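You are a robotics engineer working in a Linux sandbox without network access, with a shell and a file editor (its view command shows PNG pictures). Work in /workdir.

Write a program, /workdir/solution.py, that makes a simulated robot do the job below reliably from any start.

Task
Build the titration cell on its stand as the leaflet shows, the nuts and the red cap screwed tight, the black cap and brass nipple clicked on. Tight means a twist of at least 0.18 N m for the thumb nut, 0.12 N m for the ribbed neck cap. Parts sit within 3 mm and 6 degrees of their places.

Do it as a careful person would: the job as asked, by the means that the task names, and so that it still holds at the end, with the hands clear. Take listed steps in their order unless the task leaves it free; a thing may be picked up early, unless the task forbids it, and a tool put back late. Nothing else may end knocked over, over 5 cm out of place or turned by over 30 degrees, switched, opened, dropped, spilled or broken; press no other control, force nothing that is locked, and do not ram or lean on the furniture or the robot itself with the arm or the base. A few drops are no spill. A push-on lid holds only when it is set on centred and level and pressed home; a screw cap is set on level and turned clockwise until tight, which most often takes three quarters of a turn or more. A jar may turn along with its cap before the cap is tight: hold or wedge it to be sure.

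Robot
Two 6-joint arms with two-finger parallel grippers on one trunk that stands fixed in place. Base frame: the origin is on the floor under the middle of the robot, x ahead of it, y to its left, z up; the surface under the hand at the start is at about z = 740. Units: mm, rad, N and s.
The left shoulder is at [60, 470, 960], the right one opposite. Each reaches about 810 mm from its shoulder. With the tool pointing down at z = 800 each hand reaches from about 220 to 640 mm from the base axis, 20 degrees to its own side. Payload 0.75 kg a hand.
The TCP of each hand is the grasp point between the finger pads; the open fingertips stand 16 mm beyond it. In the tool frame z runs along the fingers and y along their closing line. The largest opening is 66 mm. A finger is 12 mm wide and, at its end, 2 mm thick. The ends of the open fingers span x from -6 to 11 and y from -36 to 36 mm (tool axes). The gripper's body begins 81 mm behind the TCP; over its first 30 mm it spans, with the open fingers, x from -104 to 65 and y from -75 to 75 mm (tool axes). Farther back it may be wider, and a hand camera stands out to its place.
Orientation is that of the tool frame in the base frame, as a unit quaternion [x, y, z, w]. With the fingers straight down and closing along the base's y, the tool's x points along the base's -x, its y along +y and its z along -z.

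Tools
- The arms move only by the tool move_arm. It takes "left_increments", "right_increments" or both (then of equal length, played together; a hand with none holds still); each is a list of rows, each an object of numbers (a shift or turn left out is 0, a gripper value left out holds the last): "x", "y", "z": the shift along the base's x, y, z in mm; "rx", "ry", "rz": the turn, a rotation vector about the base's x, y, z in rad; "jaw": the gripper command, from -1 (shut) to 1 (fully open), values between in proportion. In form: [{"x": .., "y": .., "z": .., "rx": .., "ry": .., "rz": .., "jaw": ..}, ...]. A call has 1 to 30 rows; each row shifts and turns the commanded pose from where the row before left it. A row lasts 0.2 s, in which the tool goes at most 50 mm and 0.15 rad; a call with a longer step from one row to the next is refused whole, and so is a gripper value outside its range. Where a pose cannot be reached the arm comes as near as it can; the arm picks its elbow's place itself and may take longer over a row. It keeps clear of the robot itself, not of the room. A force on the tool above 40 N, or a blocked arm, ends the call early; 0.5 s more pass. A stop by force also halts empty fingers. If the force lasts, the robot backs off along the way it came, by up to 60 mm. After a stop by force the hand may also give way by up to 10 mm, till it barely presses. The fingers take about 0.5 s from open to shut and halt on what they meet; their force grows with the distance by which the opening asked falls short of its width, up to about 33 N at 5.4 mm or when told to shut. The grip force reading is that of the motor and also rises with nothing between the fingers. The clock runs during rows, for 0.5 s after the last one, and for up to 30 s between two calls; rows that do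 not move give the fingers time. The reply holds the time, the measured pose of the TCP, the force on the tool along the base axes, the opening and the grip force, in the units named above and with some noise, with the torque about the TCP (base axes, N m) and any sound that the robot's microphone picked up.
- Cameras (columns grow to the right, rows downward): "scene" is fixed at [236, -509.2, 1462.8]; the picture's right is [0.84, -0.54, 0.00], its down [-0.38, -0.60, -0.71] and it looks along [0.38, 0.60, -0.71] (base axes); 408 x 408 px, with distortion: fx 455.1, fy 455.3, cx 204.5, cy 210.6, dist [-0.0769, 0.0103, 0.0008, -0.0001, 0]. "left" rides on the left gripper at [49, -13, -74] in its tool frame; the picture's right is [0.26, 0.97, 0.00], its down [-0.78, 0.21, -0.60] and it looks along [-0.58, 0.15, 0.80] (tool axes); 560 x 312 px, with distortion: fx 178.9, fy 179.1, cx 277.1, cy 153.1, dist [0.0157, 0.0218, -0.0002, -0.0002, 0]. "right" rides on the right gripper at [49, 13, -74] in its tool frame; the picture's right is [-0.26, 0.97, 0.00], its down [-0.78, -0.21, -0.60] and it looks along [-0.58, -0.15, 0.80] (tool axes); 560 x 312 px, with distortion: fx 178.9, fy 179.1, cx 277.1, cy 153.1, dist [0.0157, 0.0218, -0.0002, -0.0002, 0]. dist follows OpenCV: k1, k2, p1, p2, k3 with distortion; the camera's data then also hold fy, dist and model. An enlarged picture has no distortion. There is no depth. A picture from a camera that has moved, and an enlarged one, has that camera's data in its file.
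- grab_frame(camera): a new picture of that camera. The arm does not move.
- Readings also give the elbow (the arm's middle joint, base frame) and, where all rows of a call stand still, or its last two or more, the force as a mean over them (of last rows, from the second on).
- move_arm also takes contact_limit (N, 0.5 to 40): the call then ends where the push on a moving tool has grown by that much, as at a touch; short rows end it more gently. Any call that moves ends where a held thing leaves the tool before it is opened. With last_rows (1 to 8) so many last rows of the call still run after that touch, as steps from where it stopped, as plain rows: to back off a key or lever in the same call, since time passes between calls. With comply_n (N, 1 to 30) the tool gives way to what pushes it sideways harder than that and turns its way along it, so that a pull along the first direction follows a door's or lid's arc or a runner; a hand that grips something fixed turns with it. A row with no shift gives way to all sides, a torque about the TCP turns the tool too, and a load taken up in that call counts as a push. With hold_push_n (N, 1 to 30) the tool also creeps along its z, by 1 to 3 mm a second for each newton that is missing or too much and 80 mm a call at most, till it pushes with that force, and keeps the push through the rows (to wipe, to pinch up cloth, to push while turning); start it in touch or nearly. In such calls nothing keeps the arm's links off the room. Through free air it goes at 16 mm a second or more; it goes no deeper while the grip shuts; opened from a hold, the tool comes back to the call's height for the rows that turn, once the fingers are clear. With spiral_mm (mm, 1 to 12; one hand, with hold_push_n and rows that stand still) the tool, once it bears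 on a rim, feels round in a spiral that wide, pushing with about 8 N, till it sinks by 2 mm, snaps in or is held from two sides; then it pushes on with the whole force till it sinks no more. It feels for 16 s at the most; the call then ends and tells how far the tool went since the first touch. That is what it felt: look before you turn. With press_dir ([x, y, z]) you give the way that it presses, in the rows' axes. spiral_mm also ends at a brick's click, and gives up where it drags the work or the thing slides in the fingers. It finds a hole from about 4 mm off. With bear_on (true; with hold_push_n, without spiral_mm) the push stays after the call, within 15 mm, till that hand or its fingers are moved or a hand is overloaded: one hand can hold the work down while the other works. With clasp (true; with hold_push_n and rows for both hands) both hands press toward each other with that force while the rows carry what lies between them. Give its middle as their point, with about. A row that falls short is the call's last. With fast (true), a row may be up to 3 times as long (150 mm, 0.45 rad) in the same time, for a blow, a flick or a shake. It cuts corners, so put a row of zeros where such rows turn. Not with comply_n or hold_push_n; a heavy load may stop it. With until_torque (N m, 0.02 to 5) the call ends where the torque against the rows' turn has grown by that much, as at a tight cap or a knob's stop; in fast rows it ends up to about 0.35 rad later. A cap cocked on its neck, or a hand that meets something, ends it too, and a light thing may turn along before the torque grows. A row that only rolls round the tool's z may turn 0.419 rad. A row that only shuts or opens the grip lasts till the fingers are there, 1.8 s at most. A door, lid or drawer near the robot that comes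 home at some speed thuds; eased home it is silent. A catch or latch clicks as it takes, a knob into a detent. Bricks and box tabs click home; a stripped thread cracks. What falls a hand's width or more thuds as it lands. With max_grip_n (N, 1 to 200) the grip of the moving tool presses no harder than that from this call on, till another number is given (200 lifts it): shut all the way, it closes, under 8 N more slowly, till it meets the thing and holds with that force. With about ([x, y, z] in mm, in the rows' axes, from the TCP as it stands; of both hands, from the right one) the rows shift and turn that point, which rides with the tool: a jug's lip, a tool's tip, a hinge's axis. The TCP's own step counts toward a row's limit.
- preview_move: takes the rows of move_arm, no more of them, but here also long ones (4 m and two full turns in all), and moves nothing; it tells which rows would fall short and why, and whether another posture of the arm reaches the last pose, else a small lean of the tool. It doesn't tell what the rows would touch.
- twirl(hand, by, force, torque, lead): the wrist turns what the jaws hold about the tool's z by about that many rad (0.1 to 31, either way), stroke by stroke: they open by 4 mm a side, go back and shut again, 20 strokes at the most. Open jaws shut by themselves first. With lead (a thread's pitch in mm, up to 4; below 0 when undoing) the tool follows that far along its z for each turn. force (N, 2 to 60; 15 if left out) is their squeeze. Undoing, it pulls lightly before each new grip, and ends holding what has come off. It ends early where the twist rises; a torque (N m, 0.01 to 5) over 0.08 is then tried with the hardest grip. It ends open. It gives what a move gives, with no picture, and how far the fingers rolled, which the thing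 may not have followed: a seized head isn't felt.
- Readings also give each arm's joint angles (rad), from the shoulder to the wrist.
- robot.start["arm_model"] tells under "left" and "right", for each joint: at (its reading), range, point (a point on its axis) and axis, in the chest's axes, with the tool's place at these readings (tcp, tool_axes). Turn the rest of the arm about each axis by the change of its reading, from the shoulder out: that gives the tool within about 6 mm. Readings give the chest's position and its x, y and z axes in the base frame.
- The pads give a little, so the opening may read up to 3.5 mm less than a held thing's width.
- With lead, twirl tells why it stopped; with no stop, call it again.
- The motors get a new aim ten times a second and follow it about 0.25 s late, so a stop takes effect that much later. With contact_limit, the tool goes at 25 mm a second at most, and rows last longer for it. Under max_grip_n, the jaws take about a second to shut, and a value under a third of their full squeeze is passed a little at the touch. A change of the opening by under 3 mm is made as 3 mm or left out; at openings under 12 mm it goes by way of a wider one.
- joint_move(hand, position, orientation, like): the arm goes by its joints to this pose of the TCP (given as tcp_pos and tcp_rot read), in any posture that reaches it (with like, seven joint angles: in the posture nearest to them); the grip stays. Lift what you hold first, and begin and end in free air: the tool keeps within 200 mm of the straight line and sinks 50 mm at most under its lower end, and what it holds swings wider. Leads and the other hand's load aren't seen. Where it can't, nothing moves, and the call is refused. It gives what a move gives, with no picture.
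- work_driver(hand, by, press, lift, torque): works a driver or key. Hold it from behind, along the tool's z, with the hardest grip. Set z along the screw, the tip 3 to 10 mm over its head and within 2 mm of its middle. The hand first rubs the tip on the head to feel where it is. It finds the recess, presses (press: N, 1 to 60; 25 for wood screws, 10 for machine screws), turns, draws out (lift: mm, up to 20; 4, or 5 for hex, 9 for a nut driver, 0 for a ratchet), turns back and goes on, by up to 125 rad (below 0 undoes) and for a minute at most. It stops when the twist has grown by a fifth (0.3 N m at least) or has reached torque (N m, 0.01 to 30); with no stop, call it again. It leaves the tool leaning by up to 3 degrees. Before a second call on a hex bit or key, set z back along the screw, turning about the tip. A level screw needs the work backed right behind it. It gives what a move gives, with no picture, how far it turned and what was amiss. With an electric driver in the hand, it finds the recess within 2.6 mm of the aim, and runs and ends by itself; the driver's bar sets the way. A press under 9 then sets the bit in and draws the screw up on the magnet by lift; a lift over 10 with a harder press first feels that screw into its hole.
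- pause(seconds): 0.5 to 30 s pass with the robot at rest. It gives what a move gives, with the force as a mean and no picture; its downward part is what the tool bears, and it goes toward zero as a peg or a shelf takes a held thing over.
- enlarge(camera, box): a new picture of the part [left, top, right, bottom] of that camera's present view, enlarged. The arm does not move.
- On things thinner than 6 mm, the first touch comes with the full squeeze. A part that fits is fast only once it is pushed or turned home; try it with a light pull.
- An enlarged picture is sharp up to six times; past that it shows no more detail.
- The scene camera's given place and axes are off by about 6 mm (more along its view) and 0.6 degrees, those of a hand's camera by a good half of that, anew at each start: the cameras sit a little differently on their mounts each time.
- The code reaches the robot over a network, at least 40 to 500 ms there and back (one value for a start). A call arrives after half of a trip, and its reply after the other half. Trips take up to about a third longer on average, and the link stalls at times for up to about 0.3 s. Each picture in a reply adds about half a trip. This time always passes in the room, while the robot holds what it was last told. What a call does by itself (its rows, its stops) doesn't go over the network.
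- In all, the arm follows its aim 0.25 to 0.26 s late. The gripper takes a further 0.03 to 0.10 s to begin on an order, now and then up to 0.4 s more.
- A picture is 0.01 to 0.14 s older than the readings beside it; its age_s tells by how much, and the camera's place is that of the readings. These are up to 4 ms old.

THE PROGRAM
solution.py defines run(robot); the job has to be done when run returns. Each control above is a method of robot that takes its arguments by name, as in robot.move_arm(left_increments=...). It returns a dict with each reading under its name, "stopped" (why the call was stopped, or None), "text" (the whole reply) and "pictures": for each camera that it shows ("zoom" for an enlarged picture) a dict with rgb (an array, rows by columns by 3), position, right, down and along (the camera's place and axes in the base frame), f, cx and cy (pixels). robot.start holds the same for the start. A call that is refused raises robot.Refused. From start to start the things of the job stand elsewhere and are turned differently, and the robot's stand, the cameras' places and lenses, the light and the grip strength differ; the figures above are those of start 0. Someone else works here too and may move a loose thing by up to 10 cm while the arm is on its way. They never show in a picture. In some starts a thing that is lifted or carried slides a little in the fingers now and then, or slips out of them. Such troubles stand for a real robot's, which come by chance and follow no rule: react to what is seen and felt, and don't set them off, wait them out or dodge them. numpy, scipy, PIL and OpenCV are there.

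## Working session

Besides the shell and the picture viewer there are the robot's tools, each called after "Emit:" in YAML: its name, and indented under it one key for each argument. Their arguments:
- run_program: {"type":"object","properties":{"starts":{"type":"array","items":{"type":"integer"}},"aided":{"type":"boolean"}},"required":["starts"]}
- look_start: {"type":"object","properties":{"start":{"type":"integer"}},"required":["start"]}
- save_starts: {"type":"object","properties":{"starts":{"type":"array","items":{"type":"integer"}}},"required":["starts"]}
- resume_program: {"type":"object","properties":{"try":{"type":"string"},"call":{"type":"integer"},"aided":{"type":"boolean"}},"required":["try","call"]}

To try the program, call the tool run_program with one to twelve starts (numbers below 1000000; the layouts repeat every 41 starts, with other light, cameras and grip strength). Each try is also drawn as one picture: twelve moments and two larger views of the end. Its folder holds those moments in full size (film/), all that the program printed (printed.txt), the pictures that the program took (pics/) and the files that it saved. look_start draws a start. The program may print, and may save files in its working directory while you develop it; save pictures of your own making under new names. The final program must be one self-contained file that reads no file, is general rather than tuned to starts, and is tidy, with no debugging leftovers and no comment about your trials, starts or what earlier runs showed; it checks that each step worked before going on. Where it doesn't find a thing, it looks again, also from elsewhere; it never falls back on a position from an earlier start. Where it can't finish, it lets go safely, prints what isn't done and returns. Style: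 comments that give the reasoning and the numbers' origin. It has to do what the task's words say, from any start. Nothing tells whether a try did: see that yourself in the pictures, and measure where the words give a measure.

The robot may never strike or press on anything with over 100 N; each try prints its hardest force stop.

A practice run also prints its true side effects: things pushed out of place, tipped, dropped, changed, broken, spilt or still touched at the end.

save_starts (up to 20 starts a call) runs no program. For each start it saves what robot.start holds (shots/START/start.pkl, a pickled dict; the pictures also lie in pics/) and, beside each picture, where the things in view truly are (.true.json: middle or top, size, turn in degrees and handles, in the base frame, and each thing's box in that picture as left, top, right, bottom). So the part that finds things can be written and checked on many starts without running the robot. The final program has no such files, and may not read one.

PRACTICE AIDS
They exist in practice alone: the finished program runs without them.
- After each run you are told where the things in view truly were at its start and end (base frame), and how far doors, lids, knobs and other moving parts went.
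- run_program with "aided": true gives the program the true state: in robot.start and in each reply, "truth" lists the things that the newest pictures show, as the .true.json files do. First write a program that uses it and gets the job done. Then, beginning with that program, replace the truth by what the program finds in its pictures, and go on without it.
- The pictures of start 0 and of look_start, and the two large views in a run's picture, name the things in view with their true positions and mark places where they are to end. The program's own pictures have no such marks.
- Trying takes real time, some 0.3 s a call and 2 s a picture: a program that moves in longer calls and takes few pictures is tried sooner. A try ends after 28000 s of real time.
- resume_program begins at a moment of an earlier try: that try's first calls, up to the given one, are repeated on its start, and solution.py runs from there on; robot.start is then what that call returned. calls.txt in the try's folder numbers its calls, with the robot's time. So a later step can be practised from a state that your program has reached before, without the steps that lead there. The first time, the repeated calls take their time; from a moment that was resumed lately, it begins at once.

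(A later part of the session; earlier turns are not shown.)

```bash
cd /workdir; cat dev/harness.py; cat runs/078*/solution.py; cat runs/078*/log.txt | tail -60; ls runs/078*/pics runs/078*/fits | tail -40; cat src/50_vision.py
```

```text
import sys,pickle,os,time
sys.path.insert(0,'/workdir/dev')
import core
from core import *
from kin import Log,truth
np.set_printoptions(precision=1,suppress=True,linewidth=200)
def fmt(a): return '%.2f'%a if isinstance(a,(float,np.floating)) else str(a)
def overlay(view,fit,label):
    sc=1.25; im=cv2.resize(view.image.clip(0,255).astype(np.uint8),None,fx=sc,fy=sc,interpolation=cv2.INTER_CUBIC)
    for (P,T),col in zip(fit.outlines(fit.twist),[(255,0,255)]+[(0,255,0)]*30):
        for u in view.project(P): cv2.circle(im,tuple(np.round(((u+.5)*sc-.5)*16).astype(int)),12,col,-1,cv2.LINE_AA,4)
    cv2.putText(im,label,(3,im.shape[0]-6),0,.5,(255,255,0),1,cv2.LINE_AA); return im
class Dev:
    nfit=0
    def log(s,*a):
        with open('log.txt','a') as f: print('%d'%s.robot.n,*map(fmt,a),file=f)
    def save(s,name):
        r=s.robot; objs=[s,s.scene,*s.arms,*[a.camera for a in s.arms]]
        for o in objs: o.robot=None
        pickle.dump(s,open('state_%s.pkl'%name,'wb'))
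        for o in objs: o.robot=r
        s.log('SAVED',name,'call',r.n)
def restore(path,robot,n=0):
    s=pickle.load(open(path,'rb')); r=Log(robot); r.n=n
    for o in [s,s.scene,*s.arms,*[a.camera for a in s.arms]]: o.robot=r
    for a in s.arms:
        if a.side+'_tcp_pos' in robot.start: a.note(robot.start)
    return s
_run=Fit.run
def run(f,*a,**k):
    t=time.time(); _run(f,*a,**k); r=f.view.camera.robot; Dev.nfit+=1; os.makedirs('fits',exist_ok=True)
    label='%d.%d %s %s %s %s'%(r.n,Dev.nfit,f.view.camera.name,f.things[0].name,' '.join('%.2f'%x for x in f.support[:4]),f.count[:4])
    cv2.imwrite('fits/%04d_%03d.jpg'%(r.n,Dev.nfit),overlay(f.view,f,label)[...,::-1])
    with open('log.txt','a') as o: print(label,'d',f.twist[:3],f.twist[3:6]/DEG,'%.2fs'%(time.time()-t),file=o)
    return f
Fit.run=run

_call=Arm.call
def call(a,name,**k):
    r=_call(a,name,**k)
    if a.aim is not None and not r['stopped']:
        with open('loads.txt','a') as f: print(a.sign,*a.aim.round(5),*a.q.round(5),*r[a.side+'_ft_force'],*r[a.side+'_torque'],file=f)
    for l in r['text'].split('\n'):
        if not l.startswith(('left_','right_','chest','time_s','left joints','right joints')):
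            with open('log.txt','a') as f: print(a.robot.n,'TEXT',l,file=f)
    return r
Arm.call=call
import sys; sys.path.insert(0,'/workdir/dev')
from poke0 import *
def run(robot):
    g,arm,rod,cup,bar,at,tip=setup(robot,'076_start25')
    c,u=state(bar,cup); n=np.array([-u[1],u[0]]); n*=np.sign(n@c); g.log('start',c,bearing(u)/DEG,bar_truth(g,cup))
    g.sink(arm,at(c,15),(50,30,15,5,0),1.0)
    g.vantage(arm.other,cup.point(0,0,7),[bar.body()],15)
    look(g,arm,bar,cup,rod)
    # top drag sideways
    for h in (10,8,6.5,5,3.5): g.steer(arm,at(c,h),learn=0); g.log('down',h,tip(),arm.force)
    for k in (3,6,9): g.steer(arm,at(c-k*n,4),1.5,learn=0); g.log('drag',k,tip(),arm.force)
    g.steer(arm,at(c-9*n,15)); look(g,arm,bar,cup,rod)
    # top drag along
    c,u=state(bar,cup); u*=-np.sign(u@c)
    g.sink(arm,at(c,10),(6,3,0),1.0)
    for h in (8,6.5,5,3.5): g.steer(arm,at(c,h),learn=0); g.log('down',h,tip(),arm.force)
    for k in (2,4,6): g.steer(arm,at(c+k*u,4),1.5,learn=0); g.log('drag',k,tip(),arm.force)
    g.steer(arm,at(c+6*u,15)); look(g,arm,bar,cup,rod)
    # side push at one end
    c,u=state(bar,cup); n=np.array([-u[1],u[0]]); n*=np.sign(n@c); s=c+7*u
    g.sink(arm,at(s+9*n,10),(6,3,0),1.0)
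    for h in (6,3,0): g.steer(arm,at(s+9*n,h),learn=0); g.log('down',h,tip(),arm.force)
    for k in (6,3): g.steer(arm,at(s+k*n,0),1.5,learn=0); g.log('push',k,tip(),(tip()[:2]-s)@n,arm.force)
    g.steer(arm,at(s+4*n,15)); look(g,arm,bar,cup,rod)
282    sink 5.0 [ 0.6 -0.6  1. ] [1.1 0.1 1.3]
283    sink 0.0 [-0.3 -0.3 -0.4] [ 1.5 -1.1  1.4]
285.7 right cup 0.72 0.60 [246 442] d [-0.2 -0.6  0.8] [ 0.1 -0.   0. ] 0.24s
285.8 right gas inlet 0.53 [51] d [-0.  -0.4 -0.1] [-0.3  0.1  0. ] 0.08s
285.9 right stir bar 0.41 [60] d [1.3 0.  0. ] [ 0.   0.  -9.2] 0.07s
286.10 left cup 0.78 0.70 [333 135] d [ 0.1  0.3 -0.1] [-0.1  0.1  0. ] 0.28s
286.11 left gas inlet 0.61 [52] d [-0.   0.2 -0. ] [-0.1  0.2  0. ] 0.08s
286.12 left stir bar 0.00 [0] d [0. 0. 0.] [0. 0. 0.] 0.01s
287 LOOK [np.True_, np.True_, np.True_, np.True_, np.True_, np.False_] [15.4  1.7] -90.43 truth (array([15.,  2.]), -90.0)
288 down 10 [14.4 -0.8 13.2] [-2.3  2.2  1.5]
289 down 8 [13.   0.8  9.8] [-0.2 -0.5  3.5]
290 down 6.50 [14.2  0.3 10. ] [-2.7  2.7  3.2]
291 down 5 [14.4 -0.1  9.7] [ 0.1 -0.8  5.3]
292 down 3.50 [14.4 -0.1  9.6] [ 1.1 -0.6  6.7]
293 drag 3 [13.7 -1.2  9.7] [2.6 0.1 7.8]
294 drag 6 [7.8 0.7 7.3] [ 3.4 -2.5 -1.9]
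295 drag 9 [4.1 1.5 5.9] [ 4.4 -3.2 -2.7]
297.13 right cup 0.73 0.61 [249 441] d [ 0.2 -0.4  0.4] [ 0.1  0.  -0. ] 0.26s
297.14 right gas inlet 0.61 [52] d [0.3 0.3 0.1] [ 0.2 -0.1 -0. ] 0.06s
297.15 right stir bar 0.38 [64] d [-1.4 -0.9  0. ] [0.1 0.  0.8] 0.06s
298.16 left cup 0.76 0.69 [305 117] d [ 0.5 -0.2  0.2] [ 0. -0.  0.] 0.23s
298.17 left gas inlet 0.51 [62] d [ 0.1 -0.1  0. ] [ 0.  -0.1 -0. ] 0.06s
298.18 left stir bar 0.00 [0] d [0. 0. 0.] [0. 0. 0.] 0.01s
299 LOOK [np.True_, np.True_, np.False_, np.True_, np.True_, np.False_] [15.4  1.7] -90.38 truth (array([14.,  1.]), -269.0)
300    sink 6.0 [-0.3  0.8 -1. ] [-4.5  2.9  0.1]
301    sink 3.0 [-0.1 -0.2 -0.1] [-3.8  2.5  0.8]
302    sink 0.0 [-0.3 -0.3  0. ] [ 1.4 -0.3  1.2]
303 down 8 [13.9  1.1 10. ] [ 1.5 -0.1  1.7]
304 down 6.50 [15.1  1.   9.9] [-4.3  2.   1.7]
305 down 5 [16.1 -0.  10.1] [-3.6  3.5  2.2]
306 down 3.50 [17.3 -0.2  9.7] [ 1.2 -0.1  4.9]
307 drag 2 [17.1 -0.7  9.9] [-3.6  2.9  3.1]
308 drag 4 [17.1 -1.8  9.8] [-3.9  4.9  4.6]
309 drag 6 [18.3 -5.2  9.8] [-3.4  3.6  3.9]
311.19 right cup 0.74 0.62 [253 433] d [ 0.  -0.2 -0. ] [ 0. -0. -0.] 0.29s
311.20 right gas inlet 0.56 [57] d [ 0.1 -0.  -0. ] [-0. -0. -0.] 0.08s
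311.21 right stir bar 0.49 [60] d [-0.6 -3.7  0. ] [ 0.1 -0.  -1.9] 0.08s
312.22 left cup 0.82 0.67 [247 110] d [ 0.1  0.1 -0.1] [-0. -0.  0.] 0.24s
312.23 left gas inlet 0.47 [108] d [-0.  -0.1 -0.1] [0. 0. 0.] 0.09s
312.24 left stir bar 0.00 [0] d [0. 0. 0.] [0. 0. 0.] 0.01s
313 LOOK [np.True_, np.True_, np.True_, np.True_, np.True_, np.False_] [14.8 -1.9] -92.29 truth (array([15., -2.]), 88.0)
314    sink 6.0 [-1.8 -0.6 -0.2] [-3.6  2.8 -0.6]
315    sink 3.0 [-0.5 -1.8  2. ] [-3.7  2.4  2.3]
316    sink 0.0 [-1.6 -0.4  1.9] [-0.8  0.3  3.6]
317    sink 14.0 [ 1.2  0.9 -1.1] [-0.5  0.3 -3.7]
318    sink 7.0 [ 0.8  0.6 -0.9] [-0.4  0.6  3.2]
319    sink 3.0 [-0.8 -0.   0.1] [-0.9 -0.1  3.2]
320    sink 0.0 [-0.6 -0.7  2.2] [-7.9  4.5  4.8]
321 down 6 [ 21.6 -10.9  11.1] [-3.2  1.1  7.7]
322 down 3 [21.1 -9.6  2.7] [-1.5 -0.7  2.9]
323 down 0 [21.2 -9.4  2. ] [-3.4  3.1  6.7]
324 push 6 [21.1 -9.3  2.3] 6.59 [ 3.2 -4.  -2.4]
325 push 3 [21.4 -7.9  2.3] 6.79 [ 5.8 -3.2 -1.3]
327.25 right cup 0.67 0.63 [244 431] d [0.4 0.3 0. ] [-0.  0. -0.] 0.26s
327.26 right gas inlet 0.09 [57] d [-0.1  0.   0. ] [0. 0. 0.] 0.07s
327.27 right stir bar 0.51 [65] d [-2.4  0.   0. ] [ 0.1 -0.  -4.5] 0.06s
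328.28 left cup 0.79 0.66 [247 110] d [0.4 0.5 0.3] [-0.1  0.   0. ] 0.18s
328.29 left gas inlet 0.19 [117] d [-0.   0.1 -0. ] [-0.  -0.1 -0. ] 0.07s
328.30 left stir bar 0.00 [0] d [0. 0. 0.] [0. 0. 0.] 0.01s
329 LOOK [np.True_, np.False_, np.True_, np.True_, np.False_, np.False_] [12.3 -1.9] -96.79 truth (array([11., -2.]), 83.0)
0328_029.jpg
0328_030.jpg

runs/078_start25/pics:
300_zoom.json
300_zoom.png
302_zoom.json
302_zoom.png
304_zoom.json
304_zoom.png
316_zoom.json
316_zoom.png
317_zoom.json
317_zoom.png
318_scene.json
318_scene.png
325_zoom.json
325_zoom.png
326_zoom.json
326_zoom.png
327_scene.json
327_scene.png
337_zoom.json
337_zoom.png
338_zoom.json
338_zoom.png
339_scene.json
339_scene.png
351_zoom.json
351_zoom.png
352_zoom.json
352_zoom.png
353_scene.json
353_scene.png
367_zoom.json
367_zoom.png
368_zoom.json
368_zoom.png
369_scene.json
369_scene.png


# ----------------------------------------------------------------------------
# Seeing: the outlines of known solids are laid on the edges of a picture.
# ----------------------------------------------------------------------------

# An edge counts by half where the colour changes by this much to a pixel,
# which is about three times the cameras' grain after smoothing.
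EDGE = 4.0
# A hand's camera aims along this line above its picture's middle, clear of the fingers.
SIGHT = unit([0, -0.45, 1])
# The corners of the part of the bench that the hands can work on.
BENCH = (230, -330), (790, 560)


class Camera(Frame):
    def __init__(self, robot, belief, name, arms, arm=None):
        picture = robot.start["pictures"][name]
        p, R = self.given(picture)
        # The spreads are the task's figures for how the mounts differ.
        spread = [6, 6, 8, 0.01, 0.01, 0.01]
        if arm:
            p0, R0, _, _ = arm.chain(arm.q)
            p, R, spread = (p - p0) @ R0, R0.T @ R, [3, 3, 3, 0.006, 0.006, 0.006]
        super().__init__(belief, arm, p, R, spread)
        self.robot, self.name, self.arms, self.mount = robot, name, arms, (p, R)
        self.lens = picture["f"], np.array([picture["cx"], picture["cy"]]), picture["dist"][:2]
        self.size = np.array(picture["rgb"].shape[1::-1])

    @staticmethod
    def given(picture):
        axes = np.array([picture["right"], picture["down"], picture["along"]]).T
        return np.array(picture["position"], float), Rotation.from_matrix(axes).as_matrix()

    def pixels(self, P, pose=None):
        """Where points lie in the whole, distorted picture."""
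        (p, R), (f, centre, (k1, k2)) = pose or self.pose(), self.lens
        X = (P - p) @ R
        x = np.clip(X[..., :2] / np.maximum(X[..., 2:], 1), -3, 3)
        rr = np.minimum((x * x).sum(-1, keepdims=True), 3)
        return f * x * (1 + k1 * rr + k2 * rr * rr) + centre

    def shoot(self, P=None, margin=0.0):
        """A view enlarged round the points and a margin (mm), or else the whole."""
        low, high = np.zeros(2), self.size.astype(float)
        if P is not None:
            u = np.clip(self.pixels(P), 0, self.size)
            extra = margin * self.lens[0] / norm(P.mean(0) - self.pose()[0])
            # Beyond six times a picture shows no more.
            half = self.size * np.clip(((np.ptp(u, axis=0) + 2 * extra) / self.size).max(), 1 / 6, 1) / 2
            middle = np.clip((u.min(0) + u.max(0)) / 2, half, self.size - half)
            low, high = np.maximum(middle - half, 0), np.minimum(middle + half, self.size)
        picture = self.robot.enlarge(camera=self.name, box=[*low.tolist(), *high.tolist()])["pictures"]["zoom"]
        if self.parent:
            # The arm may have crept since it was read; the picture tells by how much.
            p, R = self.given(picture)
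            R = R @ self.mount[1].T
            self.parent.q = self.parent.sharpened(self.parent.q, p - R @ self.mount[0], R)
        return View(self, picture)


class View:
    """An undistorted picture."""

    def __init__(self, camera, picture):
        self.camera, self.f = camera, picture["f"]
        self.centre = np.array([picture["cx"], picture["cy"]])
        self.image = cv2.GaussianBlur(picture["rgb"].astype(np.float32), (0, 0), 0.8)
        self.size = np.array(self.image.shape[1::-1])
        self.hands = [body for arm in camera.arms for body in arm.bodies()[:2 if arm is camera.parent else None]]
        self.maps = None
        self.refresh()

    def refresh(self):
        self.eye, self.axes = self.camera.pose()

    def project(self, P):
        X = (P - self.eye) @ self.axes
        return self.f * X[..., :2] / np.maximum(X[..., 2:], 1e-3) + self.centre

    def hit(self, u, z):
        """Where the sight lines through pixels come down to the height z."""
        rays = (u - self.centre) / self.f @ self.axes.T[:2] + self.axes[:, 2]
        return self.eye + rays * ((z - self.eye[2]) / np.minimum(rays[..., 2], -0.1))[..., None]

    def scale(self):
        """Pixels to a mm on the bench."""
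        return self.f / norm(self.hit(self.size / 2, TABLE) - self.eye)

    def inside(self, u, margin=3):
        return ((u > margin) & (u < self.size - 1 - margin)).all(-1)

    def across(self, P, T):
        """The direction, in the picture, across edges with these tangents."""
        return unit(self.project(P + 0.05 * T) - self.project(P))[..., ::-1] * [1, -1]

    def rates(self, P, n, about):
        """How a shift, and a turn round `about`, move the points along n (px)."""
        X = (P - self.eye) @ self.axes
        g = (np.c_[n, -(n * X[:, :2]).sum(1) / X[:, 2]] * self.f / X[:, 2:]) @ self.axes.T
        return np.c_[g, np.cross(P - about, g)]

    def outline(self, body, blockers, margin=3):
        """Those edge points of a body that the camera can see, 6 px apart."""
        P, T, N = body.edges(self.eye, max(6 * norm(body.middle - self.eye) / self.f, 0.8))
        seen = np.flatnonzero(self.inside(self.project(P), margin))
        # Tested a hair off the surface, and toward the eye where one solid meets another.
        test = P + 0.05 * N + 0.8 * unit(self.eye - P)
        for blocker in [body] + blockers:
            seen = seen[~blocker.hides(self.eye, test[seen])]
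        return P[seen], T[seen]

    def peaks(self, u, n, reach):
        """Offsets and strengths (0 to 1) of the edges crossed by short lines along n."""
        s = np.arange(-reach - 2, reach + 3, dtype=np.float32)
        profile = 0
        for k in (-2.5, 0, 2.5):
            at = ((u + k * n[:, ::-1] * [1, -1])[:, None] + s[:, None] * n[:, None]).astype(np.float32)
            profile = profile + cv2.remap(self.image, at[..., 0], at[..., 1], cv2.INTER_LINEAR,
                                          borderMode=cv2.BORDER_REPLICATE)
        slope = norm(profile[:, 2:] - profile[:, :-2]) / 6
        a, b, c = slope[:, :-2], slope[:, 1:-1], slope[:, 2:]
        top = (b >= a) & (b > c) & (b > 0.3 * EDGE)
        offsets = s[2:-2] + np.where(top, 0.5 * (a - c) / np.minimum(a - 2 * b + c, -1e-6), 0)
        return offsets, np.where(top, b * b / (b * b + EDGE ** 2), 0)

    def edge_maps(self):
        """At half size, for each of 12 directions: how much an edge stands out there."""
        if self.maps is None:
            small = cv2.resize(self.image, None, fx=0.5, fy=0.5, interpolation=cv2.INTER_AREA)
            gx, gy = (cv2.Sobel(small, cv2.CV_32F, *d) / 16 for d in ((1, 0), (0, 1)))
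            xx, xy, yy = (gx * gx).sum(2), (gx * gy).sum(2), (gy * gy).sum(2)
            total, maps = xx + yy + 1e-6, []
            for angle in np.arange(12) * np.pi / 6:
                along = np.clip(((xx - yy) * np.cos(angle) + 2 * xy * np.sin(angle)) / total, 0, 1)
                m = (along ** 3 * total / (total + EDGE ** 2)).astype(np.float32)
                m = cv2.GaussianBlur(cv2.dilate(m, np.ones((2, 2))), (0, 0), 1.0)
                maps.append(m - 0.7 * cv2.blur(m, (15, 15)))
            self.maps = np.array(maps)
        return self.maps

    def tints(self):
        """Red and blue against green, and brightness (of less weight: it goes with
        the light), as logarithms of their ratios to the bench top. That takes out
        the camera's cast; the top is the pale thing that fills most of a view."""
        ratios = np.log((self.image + 10) / (np.percentile(self.image, 70, (0, 1)) + 10))
        return ratios @ np.array([[1, -1, 0], [0, -1, 1], [0.133, 0.133, 0.133]], np.float32).T

    def blobs(self, colour, radius, blockers, shelves):
        """Patches about so wide that have this colour or, with no colour given, any edges:
        their strength, their pixel and the height of the top that they lie on. That is the
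        bench's or a shelf's (a body and a block of it); other blockers are left out."""
        if colour is None:
            mask = self.edge_maps().max(0).clip(0)
        else:
            mask = (norm(self.tints()[::2, ::2] - colour) < 0.45 * norm(colour)).astype(np.float32)
        v, u = 2 * np.mgrid[0:mask.shape[0]:2, 0:mask.shape[1]:2]
        pixels, floor = np.c_[u.ravel(), v.ravel()], np.full(u.size, TABLE)
        for body, block in shelves:
            top = body.p[2] + block.middle[2] + block.half[2]
            floor[(block.distance(body.local(self.hit(pixels, top))) < 1) & (floor < top)] = top
        P = self.hit(pixels, floor + 1.5)
        taken = ((P[:, :2] < BENCH[0]) | (P[:, :2] > BENCH[1])).any(1)
        for blocker in blockers:
            taken |= blocker.hides(self.eye, P)
        floor, square = floor.reshape(u.shape), np.ones((3, 3))
        taken = cv2.dilate(taken.reshape(u.shape).astype(np.uint8), square) | (
            cv2.morphologyEx(floor, cv2.MORPH_GRADIENT, square) > 1)
        mask = mask * (1 - cv2.resize(taken, mask.shape[::-1]))
        size = radius * self.scale() / 2
        inner, outer = (cv2.GaussianBlur(mask, (0, 0), k * size, borderType=cv2.BORDER_CONSTANT) for k in (0.7, 1.6))
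        strength = inner - outer
        tops = np.argwhere((strength == cv2.dilate(strength, np.ones((7, 7)))) & (strength > 0.015))
        return [(strength[y, x], 2.0 * np.array([x, y]), floor[y // 2, x // 2]) for y, x in tops]

    def shifts(self, P, T, reach, count):
        """The best few shifts (px) of an outline, each with its score."""
        maps, half, skip = self.edge_maps(), int(reach / 2) + 1, max(1, len(P) // 250)
        P, T = P[::skip], T[::skip]
        directions = np.round(bearing(self.across(P, T).T) / np.pi * 12).astype(int) % 12
        score = np.zeros((2 * half + 1, 2 * half + 1), np.float32)
        for (x, y), d in zip(np.round((self.project(P) - 0.5) / 2).astype(int) - half, directions):
            x0, y0 = max(x, 0), max(y, 0)
            part = maps[d, y0:max(y + 2 * half + 1, 0), x0:max(x + 2 * half + 1, 0)]
            score[y0 - y:y0 - y + part.shape[0], x0 - x:x0 - x + part.shape[1]] += part
        best = []
        for _ in range(count):
            y, x = np.unravel_index(score.argmax(), score.shape)
            best.append((score[y, x] / len(P), 2.0 * np.array([x - half, y - half])))
            score[max(y - 3, 0):y + 4, max(x - 3, 0):x + 4] = -np.inf
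        return best


class Fit:
    """Moves things, as far as what is known allows, onto the edges of one view."""

    def __init__(self, view, things, blockers):
        self.view, self.things, self.blockers = view, things, blockers
        self.bodies = [thing.body() for thing in things]
        self.A = np.vstack([thing.jacobian(body.middle) - view.camera.jacobian(body.middle)
                            for thing, body in zip(things, self.bodies)])
        # The models are a little off too: by 0.06 mm, and 0.2 % in size, hence in depth.
        self.prior = self.A @ things[0].belief.cov @ self.A.T
        for i, body in enumerate(self.bodies):
            ray = 0.002 * (body.middle - view.eye)
            self.prior[6 * i:6 * i + 6, 6 * i:6 * i + 6] += (
                np.diag([0.06] * 3 + [0.1 / body.size] * 3) ** 2 + np.pad(np.outer(ray, ray), (0, 3)))
        self.twist, self.information, self.support, self.count = None, None, None, None

    def outlines(self, twist, margin=3):
        bodies = [b.moved(x, b.middle) for b, x in zip(self.bodies, twist.reshape(-1, 6))]
        return [self.view.outline(b, [o for o in bodies if o is not b] + self.blockers, margin)
                for b in bodies]

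    def starts(self, count):
        """First guesses: where a search finds the first thing and those that go with it."""
        view, middle, size = self.view, self.bodies[0].middle, len(self.prior)
        together = [i for i, thing in enumerate(self.things) if thing.rides_on(self.things[0])]
        outlines = self.outlines(np.zeros(size), -100)
        P, T = (np.vstack(a) for a in zip(*[outlines[i] for i in together]))
        if len(P) < 8:
            return [np.zeros(size)]
        # What is uncertain splits into shifts of the outline, which are searched
        # all at once, and changes of its shape, which are tried one by one.
        G = np.pad(view.rates(np.array([P.mean(0)] * 2), np.eye(2), middle), ((0, 0), (0, size - 6)))
        spread = G @ self.prior @ G.T
        gain = np.linalg.solve(spread, G @ self.prior).T
        reach = 3 * np.sqrt(np.linalg.eigvalsh(spread)[1])
        values, vectors = np.linalg.eigh(self.prior - gain @ G @ self.prior)
        root = vectors * np.sqrt(np.maximum(values, 0))
        _, change, modes = np.linalg.svd(view.rates(P, view.across(P, T), middle) @ root[:6] / len(P) ** 0.5, False)
        levels = [np.linspace(-1, 1, 2 * n + 1) * 2.4 * n / (n + 0.5) for n in np.minimum(
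            (change[:3] / 2.2).astype(int), (5, 2, 1))]
        found = []
        for level in itertools.product(*levels):
            twist = root @ modes[:3].T @ level
            if norm(level) < 2.7:
                outlines = self.outlines(twist, -reach / 2)
                P, T = (np.vstack(a) for a in zip(*[outlines[i] for i in together]))
                for score, shift in view.shifts(P, T, reach + 2, count) if len(P) > 7 else ():
                    found.append((score, twist + gain @ shift))
        found.sort(key=lambda f: -f[0])
        return [twist for _, twist in found[:count]] or [np.zeros(size)]

    def refine(self, twist, blurs):
        """Each point is drawn to the edges near it, `near` shrinking from round to round."""
        view, stiffness, size = self.view, np.linalg.inv(self.prior), len(self.prior)
        for blur in blurs:
            outlines = self.outlines(twist)
            owner = np.concatenate([np.full(len(P), i) for i, (P, _) in enumerate(outlines)])
            count = np.bincount(owner, minlength=len(outlines))
            if len(owner) < 8:
                return twist, np.zeros((size, size)), 0.0 * count, count
            P, T = (np.vstack(a) for a in zip(*outlines))
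            n, J, step = view.across(P, T), np.zeros((len(P), size)), np.zeros(size)
            offsets, strengths = view.peaks(view.project(P), n, int(3 * blur) + 2)
            for i, body in enumerate(self.bodies):
                mine = owner == i
                J[mine, 6 * i:6 * i + 6] = view.rates(P[mine], n[mine], body.middle + twist[6 * i:6 * i + 3])
            for _ in range(6):
                pull = strengths * np.exp(-0.5 * ((offsets - (J @ step)[:, None]) / blur) ** 2)
                total = pull.sum(1)
                weight = total / (total + 0.25)
                # Neighbouring points err together, so each counts for a quarter.
                weighted = J.T * weight / (4 * blur ** 2)
                information = weighted @ J
                step = np.linalg.solve(information + stiffness,
                                       weighted @ ((pull * offsets).sum(1) / (total + 1e-9)) - stiffness @ twist)
            twist = twist + step
        support = np.bincount(owner, weight, len(count)) / np.maximum(count, 1)
        return twist, information, support / [thing.kind.bold for thing in self.things], count

    def run(self, count=3):
        def merit(result):
            twist, _, support, points = result
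            return support @ points / (points.sum() + 10) - 0.002 * twist @ np.linalg.solve(self.prior, twist)

        self.twist, self.information, self.support, self.count = max(
            (self.refine(twist, (5, 2.5, 1.4, 0.9)) for twist in self.starts(count)), key=merit)
        return self

    def accept(self):
        self.things[0].belief.update(self.A, self.prior, self.twist, self.information)
```

```bash
cd /workdir; cat src/30_belief.py; grep -n "def overlook" -A32 src/70_find.py; for d in runs/118* runs/119* runs/120*; do echo $d $(grep "SEATED bar" $d/log.txt | head -2 | tr '\n' '|') $(ls $d | grep state_ | tr '\n' ' '); done; cat dev/predrop.py
```

```text
# ----------------------------------------------------------------------------
# What is known, and how well. One Kalman filter holds the errors of the arms'
# readings, of the cameras' mounts and of the place of every thing, so that
# each picture both finds things and calibrates the robot.
# ----------------------------------------------------------------------------

class Belief:
    def __init__(self):
        self.cov = np.zeros((0, 0))
        self.owners = []

    def enlist(self, owner, spread):
        first = len(self.cov)
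        owner.belief, owner.states = self, slice(first, first + len(spread))
        self.cov = np.pad(self.cov, (0, len(spread)))
        self.owners.append(owner)
        self.reset(owner.states, spread)

    def reset(self, states, spread):
        self.fade(states, 0.0, spread)

    def fade(self, states, keep, spread):
        """Keeps a share of what is known of these states; the rest is new chance."""
        self.cov[states] *= keep
        self.cov[:, states] *= keep
        self.cov[states, states] += (1 - keep ** 2) * np.diag(np.square(spread))

    def update(self, A, prior, found, information):
        """The quantities A x, whose covariance was `prior`, came out as
        `found` in a fit that added this much information."""
        gain = np.linalg.solve(prior, A @ self.cov).T
        after = np.linalg.inv(np.linalg.inv(prior) + information)
        change = gain @ found
        self.cov -= gain @ (prior - after) @ gain.T
        self.cov = (self.cov + self.cov.T) / 2
        for owner in self.owners:
            owner.absorb(change[owner.states])


class Frame:
    """A pose in a parent's axes; its six states are a shift and a turn."""

    def __init__(self, belief, parent, p, R, spread):
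        self.parent, self.p, self.R = parent, np.array(p, float), np.array(R, float)
        belief.enlist(self, spread)

    def base(self):
        return self.parent.pose() if self.parent else (np.zeros(3), np.eye(3))

    def pose(self):
        p, R = self.base()
        return p + R @ self.p, R @ self.R

    def point(self, *local):
        p, R = self.pose()
        return p + R @ local

    def jacobian(self, about):
        """How the states shift the point `about` of this frame, and turn it."""
        J = self.parent.jacobian(about) if self.parent else np.zeros((6, len(self.belief.cov)))
        p, R = self.base()
        J[:, self.states] += twist_map(p + R @ self.p, R, about)
        return J

    def absorb(self, change):
        self.p, self.R = self.p + change[:3], turn(change[3:]) @ self.R

    def put(self, parent, p, R, spread):
        self.parent, self.p, self.R = parent, np.array(p, float), np.array(R, float)
        self.belief.reset(self.states, spread)

    def hand_to(self, parent, spread):
        """Stays where it is, but goes with another parent from now on."""
        (p, R), (p0, R0) = self.pose(), parent.pose()
        self.put(parent, (p - p0) @ R0, R0.T @ R, spread)

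    def loosen(self, spread):
        self.belief.cov[self.states, self.states] += np.diag(np.square(spread))

    def supports(self):
        """Itself, what it rests on, and so on down to the bench."""
        return [self] + (self.parent.supports() if self.parent else [])

    def rides_on(self, other):
        return self is other or (self.parent is not None and self.parent.rides_on(other))


class Body:
    """Solids at a pose."""

    def __init__(self, solids, p, R):
        self.solids, self.p, self.R = solids, p, R
        self.corners = np.vstack([s.corners for s in solids]) @ R.T + p
        low, high = self.corners.min(0), self.corners.max(0)
        self.middle, self.size = (low + high) / 2, norm(high - low) / 2

    def moved(self, twist, about):
        W = turn(twist[3:])
        return Body(self.solids, about + W @ (self.p - about) + twist[:3], W @ self.R)

    def local(self, P):
        return (P - self.p) @ self.R

    def edges(self, eye, step):
        found = [s.edges(self.local(eye), step) for s in self.solids if s.drawn]
        P, T, N = (np.vstack(a) @ self.R.T for a in zip(*found))
        return P + self.p, T, N

    def hides(self, eye, P):
        hidden = np.zeros(len(P), bool)
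        near = np.flatnonzero(norm(np.cross(unit(P - eye), self.middle - eye)) < self.size)
        for solid in self.solids if len(near) else ():
            hidden[near] |= solid.hides(self.local(eye), self.local(P[near]))
        return hidden

    def clearance(self, P, far):
        """The least distance to the points, or `far` if that is less."""
        Q = self.local(P[norm(P - self.middle) < self.size + far])
        for solid in self.solids if len(Q) else ():
            near = ((Q > solid.corners.min(0) - far) & (Q < solid.corners.max(0) + far)).all(1)
            if near.any():
                far = min(far, solid.distance(Q[near]).min())
        return far


class Thing(Frame):
    """A thing of the job. Its home is the pocket or hole that it comes from, if any;
    its grip is the one by which it was last taken."""

    def __init__(self, belief, name, kind, home):
        super().__init__(belief, None, np.zeros(3), np.eye(3), np.zeros(6))
        self.name, self.kind, self.home, self.grip = name, kind, home, kind.grip

    def body(self):
        return Body(self.kind.solids, *self.pose())

    def hold(self):
        """The arm that holds it, the grip, and the hand's pose in the thing's axes."""
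        return self.parent, self.grip, inverse((self.p, self.R))
40:    def overlook(self, target, margin=105, arm=None, swung=0.0, tilt=0.15, roll=0.0, distance=330):
41-        """Views from high above, as steep as the arm's reach allows: one, or none."""
42-        arm = arm or (self.left if target[1] > 0 else self.right)
43-        camera, tilts = arm.camera, np.r_[np.arange(tilt, 1.0, 0.15), np.arange(tilt, -0.5, -0.15)[1:]]
44-        with contextlib.suppress(Hitch):
45-            self.park(arm.other)
46-            room = Room(self, arm)
47-            for tilt in tilts:
48-                R = tool(bearing(target - arm.shoulder) + swung, tilt, roll)
49-                q = arm.solve(target - R @ (camera.p + camera.R @ SIGHT * distance), R)
50-                if arm.strain(q) < 4 and room.left(q, OPENING) >= 22:
51-                    self.go(arm, q, OPENING)
52-                    return [camera.shoot(target[None], margin)]
53-        return []
54-
55-    def taken(self, kind, pose, depth):
56-        """True if a thing could not lie there: so deep within another, or where one like it is."""
57-        surface, middle = kind.skin @ pose[1].T + pose[0], Body(kind.solids, *pose).middle
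58-        return any(t.body().clearance(surface, 0) < -depth or t.kind is kind and norm(t.body().middle - middle) < 15
59-                   for t in self.things)
60-
61-    def borrowed(self, view, body):
62-        """The share of an outline that runs within 1.5 mm of those of known things, where edges prove nothing."""
63-        sight = unit(body.middle - view.eye)
64-        near = [b for b in (t.body() for t in self.things)
65-                if norm(np.cross(b.middle - view.eye, sight)) < b.size + body.size]
66-        own, *known = [view.project(view.outline(b, [o for o in near if o is not b])[0]) for b in [body] + near]
67-        apart = norm(own[:, None] - np.vstack([own[:0], *known])).min(1, initial=np.inf)
68-        return (apart < max(1.5 * view.scale(), 4)).sum() / (len(own) + 1)
69-
70-    def settle(self, thing, family, view, p, R, propped=False):
71-        """How well the thing, and what stands in it, can be made to fit from this guess."""
72-        thing.put(None, p, R, PROPPED_SPREAD if propped else [4, 4, 1, 0.01, 0.01, 0.04])
runs/118_start1004 292 SEATED bar True [-0.9 -0.8 0. ] -0.27| state_cup.pkl state_cup_over.pkl state_first_spacer.pkl state_first_spacer_over.pkl state_gasket_over.pkl state_lost.pkl state_second_spacer.pkl state_second_spacer_over.pkl state_stand.pkl state_stir_bar.pkl state_survey.pkl
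runs/118_start135 306 SEATED bar True [-1.2 -0.5 0. ] -0.08| state_cup.pkl state_cup_over.pkl state_first_spacer.pkl state_first_spacer_over.pkl state_gasket_over.pkl state_lost.pkl state_second_spacer.pkl state_second_spacer_over.pkl state_stand.pkl state_stir_bar.pkl state_survey.pkl
runs/118_start178 275 SEATED bar True [-0.5 0.5 0. ] 0.08| state_cup.pkl state_cup_over.pkl state_first_spacer.pkl state_first_spacer_over.pkl state_gasket_over.pkl state_lost.pkl state_second_spacer.pkl state_second_spacer_over.pkl state_stand.pkl state_stir_bar.pkl state_survey.pkl
runs/118_start2024 263 SEATED bar True [ 2.9 -0.3 0. ] 0.47| state_cup.pkl state_cup_over.pkl state_first_spacer.pkl state_first_spacer_over.pkl state_gasket_over.pkl state_lost.pkl state_second_spacer.pkl state_second_spacer_over.pkl state_stand.pkl state_stir_bar.pkl state_survey.pkl
runs/118_start227 257 SEATED bar True [3.8 0.2 0. ] -0.51| state_cup.pkl state_cup_over.pkl state_first_spacer.pkl state_first_spacer_over.pkl state_gasket_over.pkl state_lost.pkl state_second_spacer.pkl state_second_spacer_over.pkl state_stand.pkl state_stir_bar.pkl state_survey.pkl
runs/118_start248 281 SEATED bar True [-0.8 0. 0. ] 1.49| state_cup.pkl state_cup_over.pkl state_first_spacer.pkl state_first_spacer_over.pkl state_gasket_over.pkl state_lost.pkl state_second_spacer.pkl state_second_spacer_over.pkl state_stand.pkl state_stir_bar.pkl state_survey.pkl
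runs/118_start93 285 SEATED bar True [-0.6 0.1 -0. ] -0.46| state_cup.pkl state_cup_over.pkl state_first_spacer.pkl state_first_spacer_over.pkl state_gasket_over.pkl state_lost.pkl state_second_spacer.pkl state_second_spacer_over.pkl state_stand.pkl state_stir_bar.pkl state_survey.pkl
runs/118_start98 271 SEATED bar True [-2.9 0.1 0. ] -0.15| state_cup.pkl state_cup_over.pkl state_first_spacer.pkl state_first_spacer_over.pkl state_gasket_over.pkl state_lost.pkl state_second_spacer.pkl state_second_spacer_over.pkl state_stand.pkl state_stir_bar.pkl state_survey.pkl
runs/119_start1004 288 SEATED bar True [ 0.8 -1.9 0. ] 2.80| state_cup.pkl state_cup_over.pkl state_first_spacer.pkl state_first_spacer_over.pkl state_gasket_over.pkl state_lost.pkl state_second_spacer.pkl state_second_spacer_over.pkl state_stand.pkl state_stir_bar.pkl state_survey.pkl
runs/119_start2024 257 SEATED bar True [0.1 0.1 0. ] -0.40| state_cup.pkl state_cup_over.pkl state_first_spacer.pkl state_first_spacer_over.pkl state_gasket_over.pkl state_lost.pkl state_second_spacer.pkl state_second_spacer_over.pkl state_stand.pkl state_stir_bar.pkl state_survey.pkl
runs/119_start227 258 SEATED bar True [1.8 0.5 0. ] 0.13| state_cup.pkl state_cup_over.pkl state_first_spacer.pkl state_first_spacer_over.pkl state_gasket_over.pkl state_second_spacer.pkl state_second_spacer_over.pkl state_stand.pkl state_stir_bar.pkl state_survey.pkl
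runs/119_start248 285 SEATED bar True [-1.2 -0.2 -0. ] -1.64| state_cup.pkl state_cup_over.pkl state_first_spacer.pkl state_first_spacer_over.pkl state_gasket_over.pkl state_lost.pkl state_second_spacer.pkl state_second_spacer_over.pkl state_stand.pkl state_stir_bar.pkl state_survey.pkl
runs/119_start93 259 SEATED bar True [-0.4 0.3 0. ] -0.90| state_cup.pkl state_cup_over.pkl state_first_spacer.pkl state_first_spacer_over.pkl state_gasket_over.pkl state_second_spacer.pkl state_second_spacer_over.pkl state_stand.pkl state_stir_bar.pkl state_survey.pkl
runs/119_start94 290 SEATED bar True [-1.4 0.1 0. ] 0.00| state_cup.pkl state_cup_over.pkl state_first_spacer.pkl state_first_spacer_over.pkl state_gasket_over.pkl state_lost.pkl state_second_spacer.pkl state_second_spacer_over.pkl state_stand.pkl state_stir_bar.pkl state_survey.pkl
runs/120_start1004 256 SEATED bar True [ 2.7 -1.4 0. ] 1.36| state_cup.pkl state_cup_over.pkl state_first_spacer.pkl state_first_spacer_over.pkl state_gasket_over.pkl state_second_spacer.pkl state_second_spacer_over.pkl state_stand.pkl state_stir_bar.pkl state_survey.pkl
runs/120_start2024 265 SEATED bar True [ 1.2 -0.3 0. ] 0.81| state_cup.pkl state_cup_over.pkl state_first_spacer.pkl state_first_spacer_over.pkl state_gasket_over.pkl state_second_spacer.pkl state_second_spacer_over.pkl state_stand.pkl state_stir_bar.pkl state_survey.pkl
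runs/120_start227 260 SEATED bar True [-10.2 1.9 0. ] 4.29| state_cup.pkl state_cup_over.pkl state_first_spacer.pkl state_first_spacer_over.pkl state_gasket_over.pkl state_lost.pkl state_second_spacer.pkl state_second_spacer_over.pkl state_stand.pkl state_stir_bar.pkl state_survey.pkl
runs/120_start248 300 SEATED bar True [-0.4 -0.4 -0. ] 1.56| state_cup.pkl state_cup_over.pkl state_first_spacer.pkl state_first_spacer_over.pkl state_gasket_over.pkl state_lost.pkl state_second_spacer.pkl state_second_spacer_over.pkl state_stand.pkl state_stir_bar.pkl state_survey.pkl
runs/120_start93 269 SEATED bar True [-0.5 1.4 -0. ] 0.56| state_cup.pkl state_cup_over.pkl state_first_spacer.pkl state_first_spacer_over.pkl state_gasket_over.pkl state_second_spacer.pkl state_second_spacer_over.pkl state_stand.pkl state_stir_bar.pkl state_survey.pkl
runs/120_start94 301 SEATED bar True [-0.7 1.4 0. ] -2.84| state_cup.pkl state_cup_over.pkl state_first_spacer.pkl state_first_spacer_over.pkl state_gasket_over.pkl state_second_spacer.pkl state_second_spacer_over.pkl state_stand.pkl state_stir_bar.pkl state_survey.pkl
import re,glob,sys,numpy as np
sys.path.insert(0,'dev')
from kin import load,Rot
for f in sorted(sum([glob.glob('runs/%s_*/log.txt'%a) for a in sys.argv[1:]],[])):
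    run=f.split('/')[1]; T=open(f).read(); C={c[0]:c for c in load('runs/'+run)}
    n=int(re.findall(r'(\d+) bar at ',T)[-1])
    def get(k,name):
        return next((t for t in C[k][3].get('truth',[]) if t['name']==name),None)
    s='left' if 'left_increments' in C[n][2] else 'right'; r=C[n][3]
    R=Rot.from_quat(r[s+'_tcp_rot']).as_matrix(); tilt=np.degrees(np.arccos(-R[2,2]))
    b=get(n,'small stir bar'); end=int(re.findall(r'(\d+) SEATED bar',T)[0]); e=get(end,'small stir bar'); cup=get(end,'cell cup'); st=get(end,'cell stand')
    if not(b and e and cup and st): print(run,'no truth',bool(b),bool(e)); continue
    a=np.radians(st['yaw']); M=np.array([[np.cos(a),np.sin(a)],[-np.sin(a),np.cos(a)]])
    print(run,s,'hand tilt %2.0f gap %.1f'%(tilt,r[s+'_finger_gap']),'before',(M@(np.array(b['centre'])-cup['centre'])[:2]).round(1),b['centre'][2],'pitch',b['tilt'],'after',(M@(np.array(e['centre'])-cup['centre'])[:2]).round(1),'yaw',(e['yaw']-st['yaw'])%180-90,re.findall(r'SEATED bar (.*)',T)[0])
```

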